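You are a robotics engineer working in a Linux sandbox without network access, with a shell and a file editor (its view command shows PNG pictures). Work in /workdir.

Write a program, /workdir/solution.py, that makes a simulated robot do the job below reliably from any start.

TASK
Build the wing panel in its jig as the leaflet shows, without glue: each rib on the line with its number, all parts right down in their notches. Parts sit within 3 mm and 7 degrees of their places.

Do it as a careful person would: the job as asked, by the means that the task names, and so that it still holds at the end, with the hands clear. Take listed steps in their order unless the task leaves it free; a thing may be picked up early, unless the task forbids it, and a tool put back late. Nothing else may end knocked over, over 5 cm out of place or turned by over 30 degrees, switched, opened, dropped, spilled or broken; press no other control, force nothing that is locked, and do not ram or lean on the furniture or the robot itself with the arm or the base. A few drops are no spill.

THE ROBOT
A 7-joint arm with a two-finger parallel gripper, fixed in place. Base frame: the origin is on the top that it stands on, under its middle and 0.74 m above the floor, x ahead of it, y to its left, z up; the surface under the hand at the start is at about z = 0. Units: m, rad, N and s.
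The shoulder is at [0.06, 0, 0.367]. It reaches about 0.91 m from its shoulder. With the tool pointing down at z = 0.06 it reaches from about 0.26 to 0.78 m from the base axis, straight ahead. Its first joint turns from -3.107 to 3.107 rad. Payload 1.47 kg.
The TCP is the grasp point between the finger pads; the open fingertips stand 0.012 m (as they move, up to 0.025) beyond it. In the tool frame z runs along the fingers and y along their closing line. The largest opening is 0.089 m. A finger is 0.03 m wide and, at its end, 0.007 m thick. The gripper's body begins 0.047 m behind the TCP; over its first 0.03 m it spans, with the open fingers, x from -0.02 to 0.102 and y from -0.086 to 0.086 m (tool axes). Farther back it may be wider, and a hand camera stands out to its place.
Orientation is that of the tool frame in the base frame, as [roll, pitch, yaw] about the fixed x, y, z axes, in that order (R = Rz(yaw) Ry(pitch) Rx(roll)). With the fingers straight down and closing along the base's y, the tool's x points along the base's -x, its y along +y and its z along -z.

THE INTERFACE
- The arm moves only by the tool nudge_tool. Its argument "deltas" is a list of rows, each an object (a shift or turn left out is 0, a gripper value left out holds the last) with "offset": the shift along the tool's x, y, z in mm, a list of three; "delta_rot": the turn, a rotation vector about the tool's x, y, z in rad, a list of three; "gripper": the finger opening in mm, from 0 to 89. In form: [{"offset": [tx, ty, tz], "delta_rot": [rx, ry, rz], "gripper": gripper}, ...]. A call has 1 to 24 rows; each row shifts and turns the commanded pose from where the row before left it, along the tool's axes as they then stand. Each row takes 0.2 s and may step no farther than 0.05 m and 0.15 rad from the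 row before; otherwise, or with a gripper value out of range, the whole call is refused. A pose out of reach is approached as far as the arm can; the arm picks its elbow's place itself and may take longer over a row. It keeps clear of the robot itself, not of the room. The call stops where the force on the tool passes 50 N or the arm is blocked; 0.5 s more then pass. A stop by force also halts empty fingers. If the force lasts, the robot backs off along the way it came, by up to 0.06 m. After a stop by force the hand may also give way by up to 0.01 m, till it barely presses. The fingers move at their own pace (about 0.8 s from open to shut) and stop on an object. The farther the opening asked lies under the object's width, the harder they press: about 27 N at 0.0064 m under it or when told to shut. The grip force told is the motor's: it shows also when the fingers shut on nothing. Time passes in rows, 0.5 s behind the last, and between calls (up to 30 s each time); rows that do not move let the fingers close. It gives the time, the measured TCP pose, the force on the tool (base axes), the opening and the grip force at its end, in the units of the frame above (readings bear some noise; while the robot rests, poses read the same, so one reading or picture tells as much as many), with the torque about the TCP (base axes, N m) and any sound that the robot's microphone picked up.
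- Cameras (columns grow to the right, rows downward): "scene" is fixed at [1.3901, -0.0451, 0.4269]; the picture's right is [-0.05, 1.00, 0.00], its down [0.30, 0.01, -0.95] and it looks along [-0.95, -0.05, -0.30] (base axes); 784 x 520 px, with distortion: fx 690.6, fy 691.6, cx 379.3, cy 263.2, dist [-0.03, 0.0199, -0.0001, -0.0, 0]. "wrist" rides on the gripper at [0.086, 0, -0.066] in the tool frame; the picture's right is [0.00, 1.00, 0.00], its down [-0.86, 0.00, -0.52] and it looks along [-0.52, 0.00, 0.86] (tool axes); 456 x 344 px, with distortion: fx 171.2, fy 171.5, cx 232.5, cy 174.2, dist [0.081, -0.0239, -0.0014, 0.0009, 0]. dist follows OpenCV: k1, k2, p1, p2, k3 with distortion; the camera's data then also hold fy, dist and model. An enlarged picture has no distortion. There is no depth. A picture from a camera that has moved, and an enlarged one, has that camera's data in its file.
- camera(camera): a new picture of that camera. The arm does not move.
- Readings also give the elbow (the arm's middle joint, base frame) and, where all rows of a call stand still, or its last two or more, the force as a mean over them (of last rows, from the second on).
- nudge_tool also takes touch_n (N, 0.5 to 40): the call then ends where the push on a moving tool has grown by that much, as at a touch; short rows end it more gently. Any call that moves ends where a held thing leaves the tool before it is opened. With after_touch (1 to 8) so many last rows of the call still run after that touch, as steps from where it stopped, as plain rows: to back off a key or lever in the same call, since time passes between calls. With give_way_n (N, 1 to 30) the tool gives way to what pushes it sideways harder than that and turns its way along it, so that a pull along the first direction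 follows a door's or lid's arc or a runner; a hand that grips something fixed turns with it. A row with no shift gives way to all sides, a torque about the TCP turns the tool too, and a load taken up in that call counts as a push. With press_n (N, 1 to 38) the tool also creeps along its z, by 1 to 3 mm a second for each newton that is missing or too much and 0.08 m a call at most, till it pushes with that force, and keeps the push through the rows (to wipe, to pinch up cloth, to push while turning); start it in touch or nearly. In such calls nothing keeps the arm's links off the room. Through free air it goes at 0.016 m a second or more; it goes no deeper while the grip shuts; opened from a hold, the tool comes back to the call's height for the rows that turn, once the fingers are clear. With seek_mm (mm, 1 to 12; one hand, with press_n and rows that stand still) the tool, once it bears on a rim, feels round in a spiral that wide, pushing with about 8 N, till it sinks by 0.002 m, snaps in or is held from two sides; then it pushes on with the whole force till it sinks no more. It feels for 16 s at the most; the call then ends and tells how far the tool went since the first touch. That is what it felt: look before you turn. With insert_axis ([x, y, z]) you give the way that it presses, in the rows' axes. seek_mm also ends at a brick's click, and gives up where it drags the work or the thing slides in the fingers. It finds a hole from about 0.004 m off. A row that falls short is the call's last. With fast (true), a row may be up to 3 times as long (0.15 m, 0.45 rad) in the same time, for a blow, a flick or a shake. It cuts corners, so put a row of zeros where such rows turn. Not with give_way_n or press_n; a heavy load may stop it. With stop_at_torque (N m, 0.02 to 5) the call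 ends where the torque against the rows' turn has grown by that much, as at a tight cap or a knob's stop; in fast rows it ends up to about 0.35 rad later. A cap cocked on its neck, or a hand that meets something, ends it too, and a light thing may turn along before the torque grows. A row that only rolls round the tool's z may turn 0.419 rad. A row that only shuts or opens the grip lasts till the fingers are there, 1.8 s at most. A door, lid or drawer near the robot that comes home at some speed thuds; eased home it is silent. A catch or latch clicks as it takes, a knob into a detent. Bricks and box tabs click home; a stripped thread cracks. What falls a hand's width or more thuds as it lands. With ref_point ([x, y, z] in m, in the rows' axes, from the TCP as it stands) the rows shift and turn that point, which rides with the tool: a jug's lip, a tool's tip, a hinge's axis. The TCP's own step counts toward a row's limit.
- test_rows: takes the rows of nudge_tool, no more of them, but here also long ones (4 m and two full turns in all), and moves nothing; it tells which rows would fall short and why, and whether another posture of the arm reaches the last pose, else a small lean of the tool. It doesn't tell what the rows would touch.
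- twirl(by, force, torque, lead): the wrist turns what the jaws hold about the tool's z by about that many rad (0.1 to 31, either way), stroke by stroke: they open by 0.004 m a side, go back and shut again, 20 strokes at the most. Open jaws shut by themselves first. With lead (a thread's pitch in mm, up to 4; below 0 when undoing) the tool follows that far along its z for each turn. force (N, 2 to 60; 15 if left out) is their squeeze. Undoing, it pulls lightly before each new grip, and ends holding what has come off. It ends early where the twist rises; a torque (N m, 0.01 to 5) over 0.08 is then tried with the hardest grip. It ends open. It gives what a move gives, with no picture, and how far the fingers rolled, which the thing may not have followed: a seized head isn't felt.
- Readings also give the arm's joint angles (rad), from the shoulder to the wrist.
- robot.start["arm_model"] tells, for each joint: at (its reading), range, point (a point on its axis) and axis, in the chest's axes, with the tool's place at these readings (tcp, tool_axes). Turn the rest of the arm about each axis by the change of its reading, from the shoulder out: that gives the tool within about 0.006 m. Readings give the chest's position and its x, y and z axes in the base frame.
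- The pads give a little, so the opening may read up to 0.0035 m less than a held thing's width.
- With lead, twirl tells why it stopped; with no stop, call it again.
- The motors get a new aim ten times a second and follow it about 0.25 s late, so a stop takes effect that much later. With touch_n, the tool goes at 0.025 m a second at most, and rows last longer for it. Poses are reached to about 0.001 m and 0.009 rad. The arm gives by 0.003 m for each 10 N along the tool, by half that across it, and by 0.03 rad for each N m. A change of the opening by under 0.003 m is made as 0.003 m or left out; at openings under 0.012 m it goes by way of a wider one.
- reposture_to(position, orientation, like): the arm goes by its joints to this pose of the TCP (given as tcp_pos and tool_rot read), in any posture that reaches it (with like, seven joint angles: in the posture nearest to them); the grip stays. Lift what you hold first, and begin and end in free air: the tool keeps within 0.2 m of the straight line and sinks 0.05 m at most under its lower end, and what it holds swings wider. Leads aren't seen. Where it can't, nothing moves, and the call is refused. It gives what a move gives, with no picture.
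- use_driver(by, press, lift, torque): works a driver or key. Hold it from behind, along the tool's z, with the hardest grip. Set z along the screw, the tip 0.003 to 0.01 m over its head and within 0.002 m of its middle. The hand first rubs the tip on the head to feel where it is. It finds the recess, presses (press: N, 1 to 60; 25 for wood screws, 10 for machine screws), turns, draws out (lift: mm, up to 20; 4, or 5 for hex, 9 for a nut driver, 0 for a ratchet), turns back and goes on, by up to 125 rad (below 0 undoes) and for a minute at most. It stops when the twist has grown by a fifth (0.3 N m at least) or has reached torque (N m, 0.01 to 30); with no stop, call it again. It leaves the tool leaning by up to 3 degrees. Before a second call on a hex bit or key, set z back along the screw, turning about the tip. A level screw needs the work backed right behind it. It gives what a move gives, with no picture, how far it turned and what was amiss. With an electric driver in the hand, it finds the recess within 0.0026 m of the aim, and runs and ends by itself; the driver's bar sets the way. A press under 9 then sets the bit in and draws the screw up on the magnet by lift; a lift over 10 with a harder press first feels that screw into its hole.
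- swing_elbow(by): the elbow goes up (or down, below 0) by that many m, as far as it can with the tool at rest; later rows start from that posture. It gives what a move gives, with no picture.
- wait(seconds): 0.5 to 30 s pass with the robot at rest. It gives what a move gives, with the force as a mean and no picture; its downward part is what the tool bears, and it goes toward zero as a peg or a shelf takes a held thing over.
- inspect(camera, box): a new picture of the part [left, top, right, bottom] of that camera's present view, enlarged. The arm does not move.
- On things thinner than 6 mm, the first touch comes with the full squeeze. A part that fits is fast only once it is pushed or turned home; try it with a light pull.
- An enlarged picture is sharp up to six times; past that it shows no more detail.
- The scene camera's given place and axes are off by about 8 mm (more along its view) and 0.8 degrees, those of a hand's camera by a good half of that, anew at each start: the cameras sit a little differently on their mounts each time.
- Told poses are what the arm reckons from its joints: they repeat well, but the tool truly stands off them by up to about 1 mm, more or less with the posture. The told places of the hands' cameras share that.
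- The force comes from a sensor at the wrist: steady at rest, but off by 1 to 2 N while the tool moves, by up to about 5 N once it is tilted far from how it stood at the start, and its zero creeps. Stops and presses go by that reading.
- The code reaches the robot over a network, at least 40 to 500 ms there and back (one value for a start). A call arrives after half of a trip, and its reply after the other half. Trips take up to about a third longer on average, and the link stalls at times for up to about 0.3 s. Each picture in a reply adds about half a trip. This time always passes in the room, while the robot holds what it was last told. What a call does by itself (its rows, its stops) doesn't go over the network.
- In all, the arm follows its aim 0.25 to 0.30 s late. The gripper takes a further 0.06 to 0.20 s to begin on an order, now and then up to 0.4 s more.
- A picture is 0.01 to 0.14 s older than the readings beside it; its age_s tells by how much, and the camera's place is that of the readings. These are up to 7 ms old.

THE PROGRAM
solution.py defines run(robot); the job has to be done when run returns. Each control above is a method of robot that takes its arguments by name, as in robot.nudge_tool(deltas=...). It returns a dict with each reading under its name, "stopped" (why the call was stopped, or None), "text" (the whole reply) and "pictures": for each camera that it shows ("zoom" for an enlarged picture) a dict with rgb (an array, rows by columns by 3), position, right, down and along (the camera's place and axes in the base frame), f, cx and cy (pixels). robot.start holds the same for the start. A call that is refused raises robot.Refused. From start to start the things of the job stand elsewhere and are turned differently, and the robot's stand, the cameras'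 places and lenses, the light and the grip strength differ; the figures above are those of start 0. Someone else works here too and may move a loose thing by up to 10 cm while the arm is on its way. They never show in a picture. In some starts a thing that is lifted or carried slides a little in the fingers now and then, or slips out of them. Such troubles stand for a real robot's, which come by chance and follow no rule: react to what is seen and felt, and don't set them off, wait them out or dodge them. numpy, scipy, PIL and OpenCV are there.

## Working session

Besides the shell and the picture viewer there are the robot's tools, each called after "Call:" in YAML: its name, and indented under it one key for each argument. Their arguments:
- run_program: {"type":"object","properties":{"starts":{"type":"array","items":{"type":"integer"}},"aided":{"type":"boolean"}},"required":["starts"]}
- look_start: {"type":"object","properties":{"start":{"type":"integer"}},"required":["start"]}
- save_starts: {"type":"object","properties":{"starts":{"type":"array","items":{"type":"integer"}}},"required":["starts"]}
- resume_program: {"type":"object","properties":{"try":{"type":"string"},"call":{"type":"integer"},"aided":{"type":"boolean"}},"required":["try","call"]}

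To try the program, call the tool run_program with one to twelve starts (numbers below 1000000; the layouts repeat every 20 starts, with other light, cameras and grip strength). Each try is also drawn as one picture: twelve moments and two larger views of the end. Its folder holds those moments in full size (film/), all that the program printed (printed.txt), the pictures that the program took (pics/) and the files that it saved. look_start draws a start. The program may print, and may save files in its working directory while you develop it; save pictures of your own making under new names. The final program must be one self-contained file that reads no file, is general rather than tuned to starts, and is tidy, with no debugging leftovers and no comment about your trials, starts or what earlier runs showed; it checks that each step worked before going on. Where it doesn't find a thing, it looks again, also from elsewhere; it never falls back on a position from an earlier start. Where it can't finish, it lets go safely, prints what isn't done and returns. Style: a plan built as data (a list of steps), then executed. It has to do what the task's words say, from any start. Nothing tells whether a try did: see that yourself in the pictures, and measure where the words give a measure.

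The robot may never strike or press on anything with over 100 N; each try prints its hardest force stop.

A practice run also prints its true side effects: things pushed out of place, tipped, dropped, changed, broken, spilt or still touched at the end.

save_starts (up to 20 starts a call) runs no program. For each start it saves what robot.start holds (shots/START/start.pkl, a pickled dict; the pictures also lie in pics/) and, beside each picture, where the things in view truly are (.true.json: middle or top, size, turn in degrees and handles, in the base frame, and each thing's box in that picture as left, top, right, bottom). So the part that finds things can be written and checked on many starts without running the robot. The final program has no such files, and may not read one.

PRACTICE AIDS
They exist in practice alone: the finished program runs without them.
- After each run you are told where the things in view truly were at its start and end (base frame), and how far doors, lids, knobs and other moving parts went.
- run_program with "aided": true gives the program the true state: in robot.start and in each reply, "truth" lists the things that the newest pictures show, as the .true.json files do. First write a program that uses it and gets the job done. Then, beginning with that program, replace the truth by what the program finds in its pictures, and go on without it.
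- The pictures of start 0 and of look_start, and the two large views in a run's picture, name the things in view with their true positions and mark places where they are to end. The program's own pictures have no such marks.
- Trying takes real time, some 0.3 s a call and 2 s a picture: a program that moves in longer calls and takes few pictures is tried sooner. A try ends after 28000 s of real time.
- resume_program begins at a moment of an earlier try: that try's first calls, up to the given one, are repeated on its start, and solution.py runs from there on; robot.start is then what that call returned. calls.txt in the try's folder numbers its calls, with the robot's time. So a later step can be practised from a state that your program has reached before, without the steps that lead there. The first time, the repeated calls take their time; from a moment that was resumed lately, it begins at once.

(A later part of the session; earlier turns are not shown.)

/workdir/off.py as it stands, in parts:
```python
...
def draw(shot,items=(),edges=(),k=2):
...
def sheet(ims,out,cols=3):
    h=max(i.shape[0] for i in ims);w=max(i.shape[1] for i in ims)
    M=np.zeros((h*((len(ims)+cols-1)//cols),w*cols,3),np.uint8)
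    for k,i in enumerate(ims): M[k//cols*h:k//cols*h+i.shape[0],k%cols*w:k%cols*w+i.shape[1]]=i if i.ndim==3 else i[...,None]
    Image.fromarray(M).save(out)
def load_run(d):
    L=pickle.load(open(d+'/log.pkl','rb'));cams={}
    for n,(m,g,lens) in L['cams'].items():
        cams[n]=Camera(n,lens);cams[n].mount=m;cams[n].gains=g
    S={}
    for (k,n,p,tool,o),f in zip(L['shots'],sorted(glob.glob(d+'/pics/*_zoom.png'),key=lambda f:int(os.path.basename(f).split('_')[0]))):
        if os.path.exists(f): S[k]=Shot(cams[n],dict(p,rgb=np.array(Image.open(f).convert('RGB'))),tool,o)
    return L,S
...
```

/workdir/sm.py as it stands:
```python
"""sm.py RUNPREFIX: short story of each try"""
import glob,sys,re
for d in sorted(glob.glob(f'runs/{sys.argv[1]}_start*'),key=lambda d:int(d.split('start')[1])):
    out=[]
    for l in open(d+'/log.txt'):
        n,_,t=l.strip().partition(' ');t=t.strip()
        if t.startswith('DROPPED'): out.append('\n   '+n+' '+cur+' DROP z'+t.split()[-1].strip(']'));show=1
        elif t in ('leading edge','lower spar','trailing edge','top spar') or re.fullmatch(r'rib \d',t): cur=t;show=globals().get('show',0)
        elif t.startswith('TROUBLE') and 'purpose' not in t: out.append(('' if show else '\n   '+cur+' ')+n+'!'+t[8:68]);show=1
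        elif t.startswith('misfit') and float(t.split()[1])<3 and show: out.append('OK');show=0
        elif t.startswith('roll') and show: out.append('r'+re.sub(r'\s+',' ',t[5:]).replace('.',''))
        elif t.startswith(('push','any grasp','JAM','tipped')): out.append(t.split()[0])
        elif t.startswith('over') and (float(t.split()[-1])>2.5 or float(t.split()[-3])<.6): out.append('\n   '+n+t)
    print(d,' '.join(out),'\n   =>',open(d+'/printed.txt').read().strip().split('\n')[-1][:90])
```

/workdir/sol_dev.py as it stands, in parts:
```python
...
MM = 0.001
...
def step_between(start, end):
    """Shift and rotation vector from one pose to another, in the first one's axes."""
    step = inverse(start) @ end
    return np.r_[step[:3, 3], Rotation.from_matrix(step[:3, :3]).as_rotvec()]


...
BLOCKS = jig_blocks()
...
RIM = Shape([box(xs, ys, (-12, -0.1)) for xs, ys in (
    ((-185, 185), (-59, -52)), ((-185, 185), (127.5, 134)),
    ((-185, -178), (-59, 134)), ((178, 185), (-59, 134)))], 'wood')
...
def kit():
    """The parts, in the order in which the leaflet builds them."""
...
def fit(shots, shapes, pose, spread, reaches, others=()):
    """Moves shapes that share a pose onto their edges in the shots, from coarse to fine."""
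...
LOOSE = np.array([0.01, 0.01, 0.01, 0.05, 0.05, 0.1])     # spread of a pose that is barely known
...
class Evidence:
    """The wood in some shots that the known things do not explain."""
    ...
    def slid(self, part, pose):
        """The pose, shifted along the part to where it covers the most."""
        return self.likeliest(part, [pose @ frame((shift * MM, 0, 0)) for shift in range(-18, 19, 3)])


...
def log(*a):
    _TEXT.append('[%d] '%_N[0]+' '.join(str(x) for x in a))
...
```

```bash
cd /workdir && python3 sm.py 032; grep -v ease runs/032_start34/log.txt | sed -n '8,40p' | cut -c1-200; echo ...; grep -n "top spar" runs/032_start34/log.txt | head -3
```

```text
runs/032_start28  
   => The wing panel is built.
runs/032_start29 
   [409]over rib 2 0.87 0.71 3.3 
   [409]over rib 4 0.92 0.76 2.9 
   => The wing panel is built.
runs/032_start30 
   [406]over lower spar 0.81 0.82 2.6 
   => The wing panel is built.
runs/032_start31 
   [373]over rib 5 0.96 0.79 2.8 
   [413]over rib 5 0.89 0.71 8.1 
   => The wing panel is built.
runs/032_start32 JAM 
   rib 7 [326]!stopped in row 5: the held thing left the tool; the commande r0 [229 -53 6] OK 
   [395]over rib 5 0.85 0.81 2.6 
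   => The wing panel is built.
runs/032_start33 
   [415]over lower spar 0.58 0.55 3.4 
   => The wing panel is built.
runs/032_start34 JAM JAM JAM 
   lower spar [150]!the lower spar met something on its way down r1 [ 6 -142 4] OK 
   [453]over rib 3 0.57 0.67 0.9 
   [453]over rib 4 0.73 0.52 8.5 
   [453]over rib 5 0.62 0.48 11.7 
   [453]over rib 6 0.67 0.56 3.3 
   [453]over rib 7 0.65 0.6 3.2 
   top spar [500]!the fingers did not close on the top spar r2 [ 2 -0 27] [516]!the fingers did not close on the top spar r3 [-2 2 22] r3 [ 6 -1 25] any r2 [ 2 -178 4] r1 [ 4 2 21] r1 [ 6 1 21] any r1 [ -0 -178 3] [658]!the top spar does not come to sit right r1 [-2 2 21] r1 [ 8 1 21] any r1 [ 2 -179 3] [794]!the top spar is nowhere to be seen [847]!the top spar is nowhere to be seen 
   => Not done: seat the top spar; look the panel over.
runs/032_start35 r0 [ -49 -214 7] OK 
   [399]over rib 4 0.96 0.75 3.1 
   [399]over rib 5 0.93 0.71 2.8 
   top spar [411]!stopped in row 4: the held thing left the tool; the commande r0 [ -49 -179 4] OK 
   [457]over rib 4 0.93 0.78 3.0 
   => The wing panel is built.
[40]   identify [ 0.465 -0.049  0.018] top spar 0.98
[46]        | leading edge 26458 0.87 0.86 [-0.   -0.01  1.  ] 134 | leading edge 25749 0.85 0.84 [ 0.   -1.   -0.02] -46 | leading edge 24838 0.71 0.63 [ 0.   -0.01 -1.  ] -46
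[46]   identify [ 0.491 -0.024  0.018] leading edge 0.86
[53]        | rib 3 4090 0.96 0.95 [ 0.01 -0.01  1.  ] 46 | rib 4 4017 0.91 0.91 [-0.   -0.01  1.  ] 46 | rib 5 3934 0.91 0.91 [-0.01 -0.01  1.  ] 46
[53]   identify [ 0.576 -0.39   0.018] rib 3 0.95
[53]        | rib 1 4081 0.95 0.96 [ 0. -0.  1.] 46 | rib 2 4047 0.91 0.92 [0. 0. 1.] 46 | rib 1 3669 0.74 0.72 [ 0.06 -0.   -1.  ] 46
[53]   identify [ 0.547 -0.371  0.018] rib 1 0.95
[53]        | rib 6 3511 0.91 0.91 [0.   0.01 1.  ] 46 | rib 7 3465 0.86 0.88 [-0.01  0.01  1.  ] 46 | rib 8 3389 0.86 0.88 [-0.01  0.01  1.  ] 46
[53]   identify [ 0.532 -0.337  0.018] rib 6 0.91
[53]        | rib 4 3929 0.95 0.95 [ 0. -0.  1.] 46 | rib 5 3841 0.90 0.92 [-0. -0.  1.] 46 | rib 2 3745 0.84 0.84 [ 0.02 -0.    1.  ] 46
[53]   identify [ 0.503 -0.317  0.018] rib 4 0.95
[61]        | rib 2 5047 0.91 0.92 [-0. -0.  1.] 51 | rib 3 4993 0.87 0.90 [-0. -0.  1.] 50 | rib 1 5043 0.85 0.89 [ 0.01 -0.    1.  ] 50
[61]   identify [0.241 0.1   0.018] rib 2 0.91
[65]        | rib 7 5264 0.90 0.90 [-0.01 -0.    1.  ] 51 | rib 6 5331 0.84 0.86 [ 0.02 -0.    1.  ] 50 | rib 8 5164 0.84 0.87 [-0.01 -0.01  1.  ] 50
[65]   identify [0.277 0.09  0.018] rib 7 0.9
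[65]        | rib 8 7217 0.89 0.91 [-0. -0.  1.] 51 | rib 6 6806 0.63 0.70 [0.02 0.   1.  ] 50 | rib 5 6526 0.58 0.63 [0.01 0.   1.  ] 51
[65]   identify [0.226 0.135 0.018] rib 8 0.89
[69]        | rib 5 5548 0.95 0.93 [-0. -0.  1.] 51 | rib 6 5472 0.89 0.89 [-0.01 -0.    1.  ] 51 | rib 4 5453 0.88 0.89 [ 0.01 -0.    1.  ] 50
[69]   identify [0.194 0.15  0.018] rib 5 0.93
[69]   misfit 174.5
[69]   roll -1 [   3. -216.    7.]
[69]   grasp [0.    3.142 0.    0.   ]
[71]   hover 0.98 [ 0.7 -1.1  0.1 -0.  -0.1 -0.8]
[73]   shut 0.0127 [-1.1  0.3  0.2 -1.6 -3.6  3.6] [ 0.2  0.1 -0.1]
[77]   in hand 0.52 0.3 18 [ 0.4  0.   0.1  0.  -3.2 -0. ]
[91]   refit leading edge [0.95 0.96 0.91 0.89 0.73] [-0.3  0.6 -0.  -7.8 -0.1  0.2]
[91]   misfit 0.8
[91] lower spar
[97]   refit lower spar [0.98 0.99 0.93 1.  ] [-0.   0.1 -0.2  6.8  0.3  0.2]
[97]   misfit 144.8
[97]   roll 1 [   2. -144.    4.]
[97]   grasp [0.    3.142 0.    0.   ]
[99]   hover 1.0 [-0.  -0.9  0.7  0.  -0.  -1.6]
...
7:[40]        | top spar 16676 0.98 0.98 [-0.    0.01  1.  ] 134 | leading edge 8708 0.44 0.46 [ 0.   -0.14  0.99] -46 | leading edge 8121 0.44 0.50 [-0.   -0.99  0.13] 134
8:[40]   identify [ 0.465 -0.049  0.018] top spar 0.98
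231:[465] top spar
```

View /workdir/runs/032_start34/film.png

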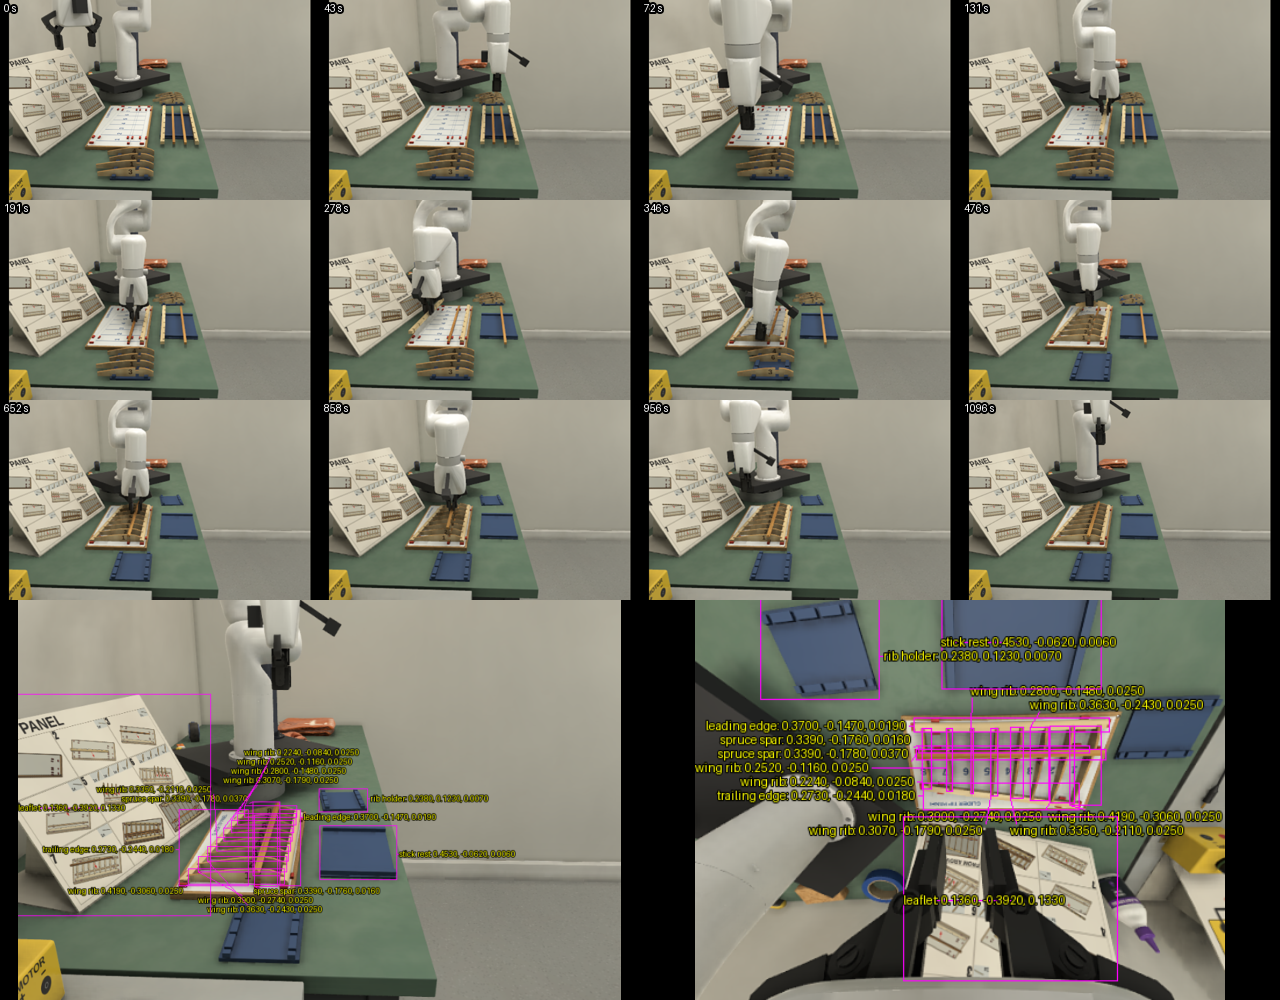

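```bash
cd /workdir && grep -n "" runs/032_start34/log.txt | sed -n '40,85p;215,300p' | cut -c1-190 | cut -d: -f2-
```

```text
[97]   misfit 144.8
[97]   roll 1 [   2. -144.    4.]
[97]   grasp [0.    3.142 0.    0.   ]
[99]   hover 1.0 [-0.  -0.9  0.7  0.  -0.  -1.6]
[101]   shut 0.0079 [ 0.4 -0.2  0.2  2.5  2.2  1.7] [0.3 0.1 0. ]
[105]   in hand 0.9 0 0 [-2.4 -0.   1.3 -0.   1.4 -0. ]
[107]     ~ nudge_tool stopped in row 11: the force on the tool changed by as much as was asked; the commanded pose now lies on the row's line, as far along as the tool got []
[107]   ease [-0.1  0.3  6.6] [-0.2  0.2  1.1]
[108]   ease [ 0.1 -0.1  6.5] [-1.6  0.7  5.8]
[109]   ease [ 0.3 -0.2  6.5] [-1.5  0.7 10.4]
[110]   ease [ 0.4 -0.2  6.4] [-3.2  2.  17. ]
[111]   JAM
[114]   in hand 0.74 0 0 [-0.4 -0.  -0.2  0.  -2.8  0. ]
[116]     ~ nudge_tool stopped in row 11: the force on the tool changed by as much as was asked; the commanded pose now lies on the row's line, as far along as the tool got []
[116]   ease [ 0.8 -0.3  6.2] [ 0.1 -0.1  1.1]
[117]   ease [ 0.8 -0.2  6.2] [ 0.  -0.5  5.8]
[118]   ease [ 0.9 -0.3  6.1] [-1.9  0.7 10.7]
[119]   ease [ 0.9 -0.3  6.1] [-1.9  2.6 16.7]
[120]   JAM
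[123]   in hand 0.9 0 0 [-2.  -0.   2.1 -0.  -0.3 -0. ]
[125]     ~ nudge_tool stopped in row 11: the force on the tool changed by as much as was asked; the commanded pose now lies on the row's line, as far along as the tool got []
[125]   ease [0.8 0.1 8.2] [0.  0.2 0.5]
[126]   ease [ 1.2 -0.1  8.2] [-0.9  0.5  5.7]
[127]   ease [ 1.7 -0.1  7.6] [1.2 2.  9. ]
[128]   ease [1.5 0.3 5.4] [0.6 1.1 7.9]
[129]   ease [1.5 0.3 5.3] [-0.8  2.2 13.8]
[130]   JAM
[133]     ~ nudge_tool stopped in row 11: the force on the tool changed by as much as was asked; the commanded pose now lies on the row's line, as far along as the tool got []
[133]   ease [0.8 0.1 2.9] [ 0.3 -0.3  1.5]
[134]   ease [ 0.9 -0.2  2.5] [ 0.  -0.8  5. ]
[150]   over leading edge 0.79 0.83 0.9
[150] TROUBLE the lower spar met something on its way down
[151] lower spar
[159]   refit lower spar [0.98 0.91 0.93 1.  ] [ 4.5  2.1 -0.1  3.1 -0.7 -1.6]
[159]   misfit 143.2
[159]   roll 1 [   6. -142.    4.]
[159]   grasp [0.    3.142 0.    0.   ]
[161]   hover 1.0 [-0.  -0.8  0.8  0.1 -0.  -0.9]
[163]   shut 0.0079 [0.9 0.2 0.1 5.6 0.8 2.1] [-0.1  0.1 -0.1]
[167]   in hand 0.9 0 0 [-1.9 -0.   1.9 -0.  -3.7 -0. ]
[169]     ~ nudge_tool stopped in row 11: the force on the tool changed by as much as was asked; the commanded pose now lies on the row's line, as far along as the tool got []
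[169]   ease [ 0.5 -0.6  7.1] [ 0.2 -0.6  0.6]
[170]   ease [ 1.1 -0.6  6.4] [1.1 1.  4.9]
[171]   ease [ 1.7 -0.7  6. ] [1.1 0.5 7. ]
[172]   ease [ 2.6 -0.6  3.1] [2.  1.3 3.4]
[173]   ease [ 2.6 -0.2  1.3] [0.9 1.1 5.7]
[453]   over lower spar 0.9 0.87 1.2
[453]   over trailing edge 0.89 0.86 0.6
[453]   over rib 1 0.67 0.68 1.0
[453]   over rib 2 0.6 0.68 1.0
[453]   over rib 3 0.57 0.67 0.9
[453]   over rib 4 0.73 0.52 8.5
[453]   over rib 5 0.62 0.48 11.7
[453]   over rib 6 0.67 0.56 3.3
[453]   over rib 7 0.65 0.6 3.2
[453]   over rib 8 0.68 0.67 1.2
[453] rib 4
[460]   refit rib 4 [0.97 1.   0.  ] [-0.7 -0.1  0.4 -2.  -3.1 -1.5]
[460]   misfit 1.2
[460] rib 5
[465]   refit rib 5 [0.92 0.98 0.  ] [-0.3 -0.3  0.3  2.3 -0.7 -0.2]
[465]   misfit 1.8
[465] top spar
[471]   refit top spar [0.99 0.93 0.92 1.  ] [-0.4  0.1 -0.4 -2.5 -3.  -0.3]
[471]   misfit 181.8
[471]   roll 0 [   2. -180.    4.]
[471]   grasp [0.    3.142 0.    0.   ]
[473]   hover 1.0 [-0.  -1.   0.6  0.  -0.  -0.9]
[475]   shut 0.0079 [-0.8 -0.4  0.3  0.3 -4.1 -2.8] [ 0.1 -0.2  0.3]
[479]   in hand 0.67 0.3 18 [ -6.   -0.  -12.6  -0.  145.9  -0. ]
[481]   ease [ 0.3 -0.1  2.3] [-0.5  0.2  2.7]
[482]   ease [ 0.5 -0.2  0. ] [-0.5  0.4  2.4]
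[483]   ease [-0.5  0.3 -2.2] [0.  0.2 2.5]
[484]   ease [ 0.1 -0.4 -3.9] [-0.5  0.7  2.5]
[494]   refit top spar [1.   0.83 1.   0.81 0.45] [  2.3  -0.6   6.8 -25.9  -1.5  -0. ]
[494]   misfit 7.5
[494]   roll -1 [ 2. -0. 28.]
[494]   grasp [-0.003  3.142  0.     0.   ]
[496]   hover 0.9 [-0.1 -1.1  0.1  0.  -0.  -0.6]
[498]   shut 0.0 [ 1.2 -1.2 -1.9  8.7  3.7  3.6] [1.3 0.9 4.1]
[500] TROUBLE the fingers did not close on the top spar
[501] top spar
[510]   refit top spar [0.89 0.81 0.93 0.81 0.35] [-0.7  0.6 -0.9 56.1  0.9 -0.5]
[510]   misfit 6.3
[510]   roll 2 [ 2. -0. 27.]
[510]   grasp [0.039 3.142 0.    0.   ]
[512]   hover 0.69 [ 0.1 -0.6  0.2 -0.  -0.  -1.5]
[514]   shut 0.0 [ 3.  -2.  -2.8  2.6  3.7 -0.7] [2.2 2.4 7.7]
[516] TROUBLE the fingers did not close on the top spar
[517] top spar
[524]   refit top spar [0.93 0.95 0.87 0.91 0.05] [-3.6  1.6 -5.1 19.1  5.3  2. ]
[524]   misfit 3.0
[524]   roll 3 [-2.  2. 22.]
[524]   grasp [-0.042  3.142  0.     0.   ]
[526]   hover 0.82 [-0.  -1.8 -0.1 -0.  -0.  -2. ]
[528]   shut 0.0079 [ 1.9 -2.1 -0.5  5.7  5.6 -2.3] [2.9 2.5 0.3]
[532]   in hand 0.65 0.3 18 [ -7.5  -0.  -21.4  -0.  206.4  -0. ]
[534]   ease [ 1.1 -0.   2. ] [-1.   0.7  3.5]
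[535]   ease [1.2 0.1 0.3] [-1.2  0.8  3.5]
[545]   refit top spar [1.   0.77 0.96 0.91 0.4 ] [ 6.4 -0.5  3.9 47.2  8.1  2.7]
[545]   misfit 8.5
[545]   roll 3 [ 6. -1. 25.]
[545]   any grasp 0.0024 [-0.003  3.142  0.3    0.   ]
[547]   hover 1.0 [-0.  -1.  -1.4 -0.2 -0.1 -2.8]
[549]   ease [-0.4  0.5  1.4] [0.  0.2 0.3]
[550]   ease [-0.2  0.4 -0.6] [-0.2 -0.1  0.7]
[551]   ease [-0.3  0.5 -2.8] [0.1 0.1 0.3]
[554]   shut 0.0079 [-0.8 -0.   0.6 -5.   2.   4.5] [ 0.5 -0.1  0.4]
[558]   ease [-0.5 -0.3  1.8] [0.  0.4 0.1]
[559]   ease [-0.7 -0.2 -1. ] [-0.1  0.1  0.1]
[560]   ease [-0.4  0.2 -2.1] [-0.9  0.3  3.4]
[569]   refit top spar [0.99 1.   1.   1.  ] [  0.    2.1  -1.2 -26.6  -7.2 -10.9]
[569]   misfit 181.6
[569]   roll 2 [   2. -178.    4.]
[569]   grasp [-0.003  3.142  0.     0.   ]
[571]   hover 1.0 [-0.  -0.8  0.8  0.  -0.  -0.9]
[573]   shut 0.0079 [ 0.2  0.5 -0.4 -0.1  1.7 -2.8] [ 0.5 -0.2  0.6]
[577]   in hand 0.83 0.12 0 [-3.3 -0.   0.3 -0.  10.4 -0. ]
[579]     ~ nudge_tool stopped in row 11: the force on the tool changed by as much as was asked; the commanded pose now lies on the row's line, as far along as the tool got []
[579]   ease [0.1 0.4 7.4] [-0.2 -0.1  0. ]
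[580]   ease [0.2 0.3 6. ] [1.1 1.  1.4]
[581]   ease [-0.5  1.2  4. ] [0.4 0.4 0.3]
[582]   ease [-0.6  0.9  1.5] [0.4 0.  0.1]
[583]   ease [0.1 0.3 0. ] [-0.4 -0.2  1.4]
[584]   ease [0.3 0.2 0. ] [-1.3  0.5  5.9]
[594]   refit top spar [1.   0.96 0.95 0.97 0.6 ] [ 3.5  1.7  0.1 22.7  0.7  0.1]
[594]   misfit 3.9
[594]   roll 1 [ 4.  2. 21.]
[594]   grasp [-0.045  3.142  0.     0.   ]
[596]   hover 0.91 [-0.  -1.8 -0.1 -0.  -0.  -1.3]
[598]   shut 0.0079 [-0.4 -2.2 -0.4 10.  -9.5 -7.3] [2.5 2.2 0.8]
[602]   in hand 0.72 0.3 6 [ -9.9  -0.  -17.3  -0.  184.3   0. ]
```

```bash
cd /workdir && head -3 runs/032_start34/log.txt | cut -c1-200; cat off.py; cat v.py; grep -n -E "^ *(10[3-5]|47[6-9]) " runs/032_start34/calls.txt | cut -c1-200
```

```text
[20] jig [ 0.3387 -0.1771  0.0131  0.0001 -0.0001  2.3473] 0.86 True
[20] leading edge
[28]        | trailing edge 24620 0.86 0.88 [-0.    0.01  1.  ] 134 | leading edge 24842 0.77 0.78 [-0.   -0.05 -1.  ] 134 | leading edge 24934 0.77 0.78 [-0.   -0.11 -0.99] 134
import pickle,json,glob,time,importlib,sys,os
os.system('cat src/a_geom.py src/b_vision.py src/c_arm.py '+' '.join(sorted(glob.glob('src/[d-z]_*.py')))+' > sol_dev.py')
from sol_dev import *
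from PIL import Image
def load_log(d):
    L,pics=pickle.load(open(d+'/log.pkl','rb'))
    cams={n:Camera(n,pics[n]) for n in ('wrist','scene')}
    S={}
    for tag,n,p,tool,o in L: S.setdefault(tag,[]).append(Shot(cams[n],p,tool,o))
    return cams,S
def truth(n):
    d=json.load(open(f'shots/{n%20}/pics/000_scene.true.json'));return d if isinstance(d,list) else d['things']
def draw(shot,items=(),edges=(),k=2):
    im=cv2.resize(np.clip(shot.raw,0,255).astype(np.uint8),None,fx=k,fy=k,interpolation=cv2.INTER_CUBIC)
    for shape,pose in items:
        for q in shot.project(carry(pose,shape.points))[0]:
            if shot.within(q): cv2.circle(im,tuple(int(v) for v in (q+.5)*k),0,(0,255,255),-1)
    for e,pose in edges:
        if e.shot is not shot: continue
        X=carry(inverse(shot.pose)@pose,e.points);m=np.sum(X*e.planes,1);Y=X-m[:,None]*e.planes
        for q,mm in zip(Y[:,:2]/Y[:,2:]*shot.f+shot.centre,m):
            cv2.circle(im,tuple(int(v) for v in (q+.5)*k),1,(0,255,0) if abs(mm)<.0005 else (255,0,255),-1)
    return im
def sheet(ims,out,cols=3):
    h=max(i.shape[0] for i in ims);w=max(i.shape[1] for i in ims)
    M=np.zeros((h*((len(ims)+cols-1)//cols),w*cols,3),np.uint8)
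    for k,i in enumerate(ims): M[k//cols*h:k//cols*h+i.shape[0],k%cols*w:k%cols*w+i.shape[1]]=i if i.ndim==3 else i[...,None]
    Image.fromarray(M).save(out)
def load_run(d):
    L=pickle.load(open(d+'/log.pkl','rb'));cams={}
    for n,(m,g,lens) in L['cams'].items():
        cams[n]=Camera(n,lens);cams[n].mount=m;cams[n].gains=g
    S={}
    for (k,n,p,tool,o),f in zip(L['shots'],sorted(glob.glob(d+'/pics/*_zoom.png'),key=lambda f:int(os.path.basename(f).split('_')[0]))):
        if os.path.exists(f): S[k]=Shot(cams[n],dict(p,rgb=np.array(Image.open(f).convert('RGB'))),tool,o)
    return L,S
def log(*a): print(*a)
import sol_dev; sol_dev.log=log
"""v.py run call... : sheet of the shots taken at these calls"""
from off import *
L,S=load_run('runs/'+sys.argv[1])
ks=[k for k in S if int(sys.argv[2])<=k<=int(sys.argv[3])]
ims=[]
for k in ks:
    im=S[k].raw.astype(np.uint8).copy();sc=float(sys.argv[5]) if len(sys.argv)>5 else 1
    im=cv2.resize(im,None,fx=sc*456/im.shape[1],fy=sc*456/im.shape[1],interpolation=cv2.INTER_AREA);cv2.putText(im,str(k),(3,15),0,.5,(255,0,255),1);ims.append(im)
sheet(ims,'tmp/a.png',int(sys.argv[4]) if len(sys.argv)>4 else 3);print(ks)
103:103 167.7 s nudge_tool
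104:104 167.8 s inspect
105:105 167.9 s inspect
476:476 602.7 s nudge_tool
477:477 604.7 s nudge_tool
478:478 604.8 s inspect
479:479 604.8 s inspect
```

```bash
cd /workdir && cat > t26.py <<'EOF'
from off import *
L,S=load_run('runs/032_start34');J=L['jig'];P=kit()
ims=[draw(S[20],[(BLOCKS,J),(RIM,J)],k=1)]
for k in (104,105,478,479):
    ims.append(draw(S[k],[(BLOCKS,J)],k=1))
ims=[cv2.resize(i,(700,int(700*i.shape[0]/i.shape[1]))) for i in ims]
sheet(ims,'tmp/a.png',2)
print(np.round(step_between(np.eye(4),L['cams']['scene'][0]),4),np.round(step_between(np.eye(4),L['cams']['wrist'][0]),4))
EOF
python3 t26.py
```

```text
[-0.0105 -0.001  -0.0145  0.0011 -0.0035  0.0021] [ 0.0019  0.0019 -0.0025  0.0072 -0.0042  0.0063]
```

View /workdir/tmp/a.png

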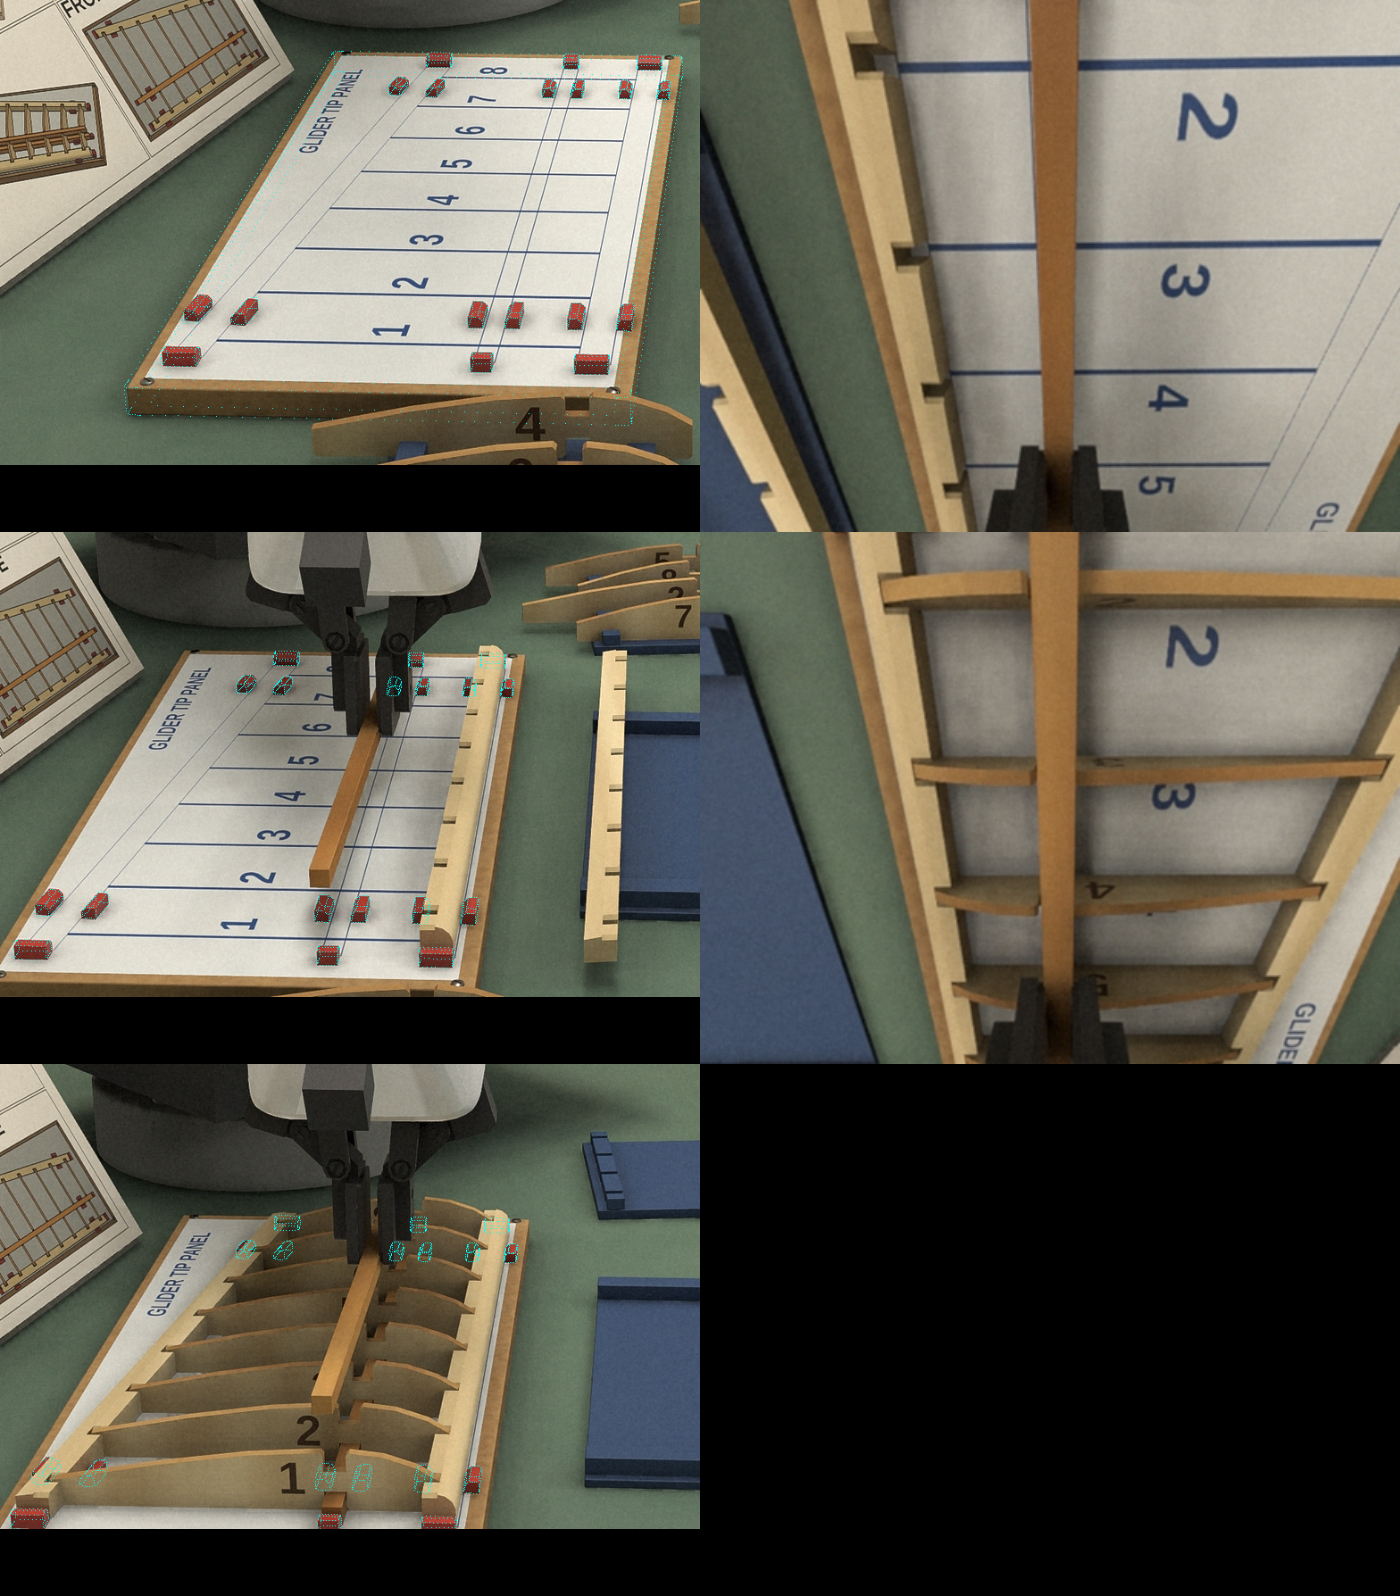

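```bash
cd /workdir && cat > t27.py <<'EOF'
import glob,re,numpy as np
np.set_printoptions(suppress=True,linewidth=200)
rows=[]
for d in sorted(glob.glob('runs/0*_start*')):
    if int(d[5:8])<16: continue
    try: T=open(d+'/log.txt').read().split('\n')
    except Exception: continue
    cur=None
    for i,l in enumerate(T):
        t=l.partition(' ')[2].strip()
        if t in ('leading edge','lower spar','trailing edge','top spar') or re.fullmatch(r'rib \d',t): cur=t
        m=re.match(r'in hand (\S+) (\S+) (\S+) \[(.*)\]',t)
        if m:
            v=np.array(m[4].split(),float);nxt=''
            last=''
            for l2 in T[i+1:i+22]:
                t2=l2.partition(' ')[2].strip()
                if t2.startswith('ease'): last=t2.split(']')[0].split()[-1]
                if t2.startswith(('JAM','misfit','TROUBLE')): nxt=t2[:14];break
            rows.append((d[5:],l.split()[0],cur,float(m[1]),v,last,nxt))
print(len(rows))
for kind in ('rib','spar','edge'):
    V=np.array([r[4] for r in rows if kind in r[2]]);print(kind,len(V),'median',np.median(V,0),'mad',np.median(np.abs(V),0),'p90',np.percentile(np.abs(V),90,axis=0))
seen=set()
for r in rows:
    v=r[4];h=.16 if 'rib' not in r[2] else .1
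    if np.hypot(v[0],abs(v[2])+abs(v[4])*h)>2.5 and r[0][:3] in('016','017','018','032'): print(r[0],r[1],r[2],r[3],v[[0,2,4]],r[5],r[6])
EOF
python3 t27.py
```

```text
Traceback (most recent call last):
  File "/workdir/t27.py", line 14, in <module>
    v=np.array(m[4].split(),float);nxt=''
ValueError: could not convert string to float: '0.86]'
```

```bash
cd /workdir && sed -i "s/m=re.match(r'in hand (\\\\S+) (\\\\S+) (\\\\S+) \\\\\[(.\*)\\\\\]',t)/m=re.match(r'in hand ([-.0-9]+) ([-.0-9]+) ([-.0-9]+) \\\\[([^]]*)\\\\]',t)/" t27.py && grep -n "re.match" t27.py && python3 t27.py
```

```text
12:        m=re.match(r'in hand ([-.0-9]+) ([-.0-9]+) ([-.0-9]+) \[([^]]*)\]',t)
173
rib 65 median [ 0.3  0.   0.   0.  -1.9  0. ] mad [0.5 0.  0.5 0.  2.8 0. ] p90 [1.26 0.   1.3  0.   7.96 0.  ]
spar 47 median [ 0.5  0.  -0.2  0.  -0.6  0. ] mad [0.8 0.  0.4 0.  2.3 0. ] p90 [ 5.28  0.    4.42  0.   49.28  0.  ]
edge 61 median [ 0.3  0.  -0.3  0.  -0.6  0. ] mad [0.4 0.  0.3 0.  1.6 0. ] p90 [1.2 0.  0.7 0.  3.2 0. ]
032_start31 [295] rib 6 0.81 [-1.1 -2.  -6.6] -1.3 misfit 0.8
032_start32 [303] rib 6 0.69 [  0.6   1.8 -39.5] -0.2 misfit 1.1
032_start34 [105] lower spar 0.9 [-2.4  1.3  1.4] 6.4 JAM
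032_start34 [123] lower spar 0.9 [-2.   2.1 -0.3] 5.3 JAM
032_start34 [167] lower spar 0.9 [-1.9  1.9 -3.7] 1.2 misfit 1.6
032_start34 [401] rib 7 0.7 [ 0.8  2.  -7.8] 0.7 misfit 1.1
032_start34 [427] rib 8 0.67 [ 2.2  1.5 -4. ] 0.3 misfit 1.8
032_start34 [479] top spar 0.67 [ -6.  -12.6 145.9] -3.9 misfit 7.5
032_start34 [532] top spar 0.65 [ -7.5 -21.4 206.4] 0.3 misfit 8.5
032_start34 [577] top spar 0.83 [-3.3  0.3 10.4] 0. misfit 3.9
032_start34 [602] top spar 0.72 [ -9.9 -17.3 184.3] -4. misfit 5.9
032_start34 [651] top spar 0.75 [-1.4  2.1 15.8] 1.4 TROUBLE the to
032_start34 [674] top spar 0.74 [-10.  -23.9 180.6] 0.4 misfit 8.5
032_start34 [721] top spar 0.69 [-0.9 -7.9 99.5] -1. TROUBLE the to
```

```bash
cd /workdir && for r in 010 012 014 015 016 017 018 019; do f=$(ls -d runs/${r}_start* 2>/dev/null | head -1); echo $r $(ls -d runs/${r}_start* | wc -l) $(grep -h "in hand" $f/log.txt 2>/dev/null | head -1); done; python3 - <<'EOF'
import glob,re,numpy as np
np.set_printoptions(suppress=True,linewidth=200)
n=0
for d in sorted(glob.glob('runs/0*_start*')):
    if not 8<=int(d[5:8])<=31: continue
    try: T=open(d+'/log.txt').read().split('\n')
    except Exception: continue
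    cur=None
    for i,l in enumerate(T):
        t=l.partition(' ')[2].strip()
        if t in ('leading edge','lower spar','trailing edge','top spar') or re.fullmatch(r'rib \d',t): cur=t
        if t.startswith('in hand'):
            v=np.array(re.findall(r'\[([^]]*)\]',t)[-1].split(),float)
            if len(v)!=6: continue
            n+=1;nxt='';last=''
            for l2 in T[i+1:i+22]:
                t2=l2.partition(' ')[2].strip()
                if t2.startswith('ease'): last=t2.split(']')[0].split()[-1]
                if t2.startswith(('JAM','misfit','TROUBLE')): nxt=t2[:14];break
            h=.16 if 'rib' not in cur else .1
            if np.hypot(v[0],abs(v[2])+abs(v[4])*h)>4: print(d[5:],l.split()[0],cur,t[8:14],v[[0,2,4]],last,nxt)
print(n)
EOF
```

```text
010 1 [67] in hand [np.float64(0.97), np.float64(0.91)] [ 1.4 0. -1.4 -2.4 2.2 2.2]
012 4 [78] in hand [np.float64(0.98), np.float64(0.99)] [ 0.1 0.1 0. 0.1 1.8 -0.6]
014 1
015 1
016 1 [80] in hand [0.43 0.74 0.74] [0.86 0.86] [ 1.6 0.2 -0.3 -0.5 6.4 -0.3]
017 4 [70] in hand [0.89 0.89 0.89] [0.95 0.83] [ 0.4 0.1 -0.2 -0.3 -0.3 -0.3]
018 12 [70] in hand [0.95 0.95 0.95] [0.93 0.94] [ 0. -0.6 -0.4 0.4 -1.5 3.2]
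019 1
012_start4 [215] rib 4 [np.fl [  1.    1.9 -23.2]  misfit 1.3
012_start7 [319] rib 8 [np.fl [ 0.  -4.5 56. ]  misfit 0.5
013_start1 [254] rib 5 [0.35  [ 0.  -3.8 22.5] 0.9 misfit 1.2
013_start1 [276] rib 6 [0.4   [ 1.1 -3.6 24.6] 0.3 misfit 1.1
018_start16 [180] rib 2 [0.29  [ -0.6  -2.5 139.4]  TROUBLE the ar
018_start16 [372] rib 8 [0.56  [-0.1 -2.9 26.3] -0.3 misfit 0.5
018_start18 [195] rib 2 [0.93  [ 0.2 -0.7 63.7] 0.8 misfit 1.1
018_start21 [203] rib 2 [0.36  [-0.3 -3.2 -8.7] -0.5 misfit 1.1
029_start0 [237] lower spar 0.93 0 [ 7.6  0.9 -1.2] 0. misfit 0.9
029_start5 [229] lower spar 0.97 0 [ 4.8 -0.2 -0.6] 2.5 misfit 0.4
375
```

```bash
cd /workdir && cat > t26.py <<'EOF'
from off import *
np.set_printoptions(suppress=True,linewidth=200)
L,S=load_run('runs/032_start34');J=L['jig'];P=kit()
ks=[k for k in S if 486<=k<=494];print(ks)
known=[(RIM,J)]+[(p.shape,J@p.seat) for p in P[:-1]]
p=P[-1];shots=[S[k] for k in ks]
pose=Evidence(shots,known).slid(p,J@p.seat);print(step_between(J@p.seat,pose)/MM)
pose,edges=fit(shots,[p.shape],pose,LOOSE,(5,3,1.5,1,1),known)
print(np.round(step_between(J@p.seat,pose)/MM,1),[(e.met,e.expected) for e in edges])
pose2,edges2=fit(shots,[p.shape],J@p.seat,LOOSE,(1.5,1,1),known)
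print(np.round(step_between(J@p.seat,pose2)/MM,1),[(e.met,e.expected) for e in edges2])
ims=[draw(S[k],[(p.shape,pose)],k=1) for k in (ks[0],ks[2],ks[-1])]+[draw(S[k],[(p.shape,pose2)],k=1) for k in (ks[0],ks[2],ks[-1])]
ims=[cv2.resize(i,(640,int(640*i.shape[0]/i.shape[1]))) for i in ims]
sheet(ims,'tmp/a.png',3)
EOF
python3 t26.py
```

```text
[489, 490, 492, 493, 494]
[ 9. -0. -0.  0. -0. -0.]
[ 4.2 -0.2  5.8 -7.2 -1.4  0.2] [(array([20, 45]), array([21, 92])), (array([30, 45]), array([34, 83])), (array([20, 13]), array([44, 32])), (array([24, 13]), array([50, 28])), (array([ 8, 73]), array([ 19, 131]))]
[-0.3 -0.3 -1.  18.2 -4.9 -0.6] [(array([ 0, 68]), array([22, 89])), (array([ 0, 61]), array([22, 91])), (array([20, 14]), array([21, 57])), (array([21, 14]), array([21, 58])), (array([ 3, 26]), array([ 12, 104]))]
```

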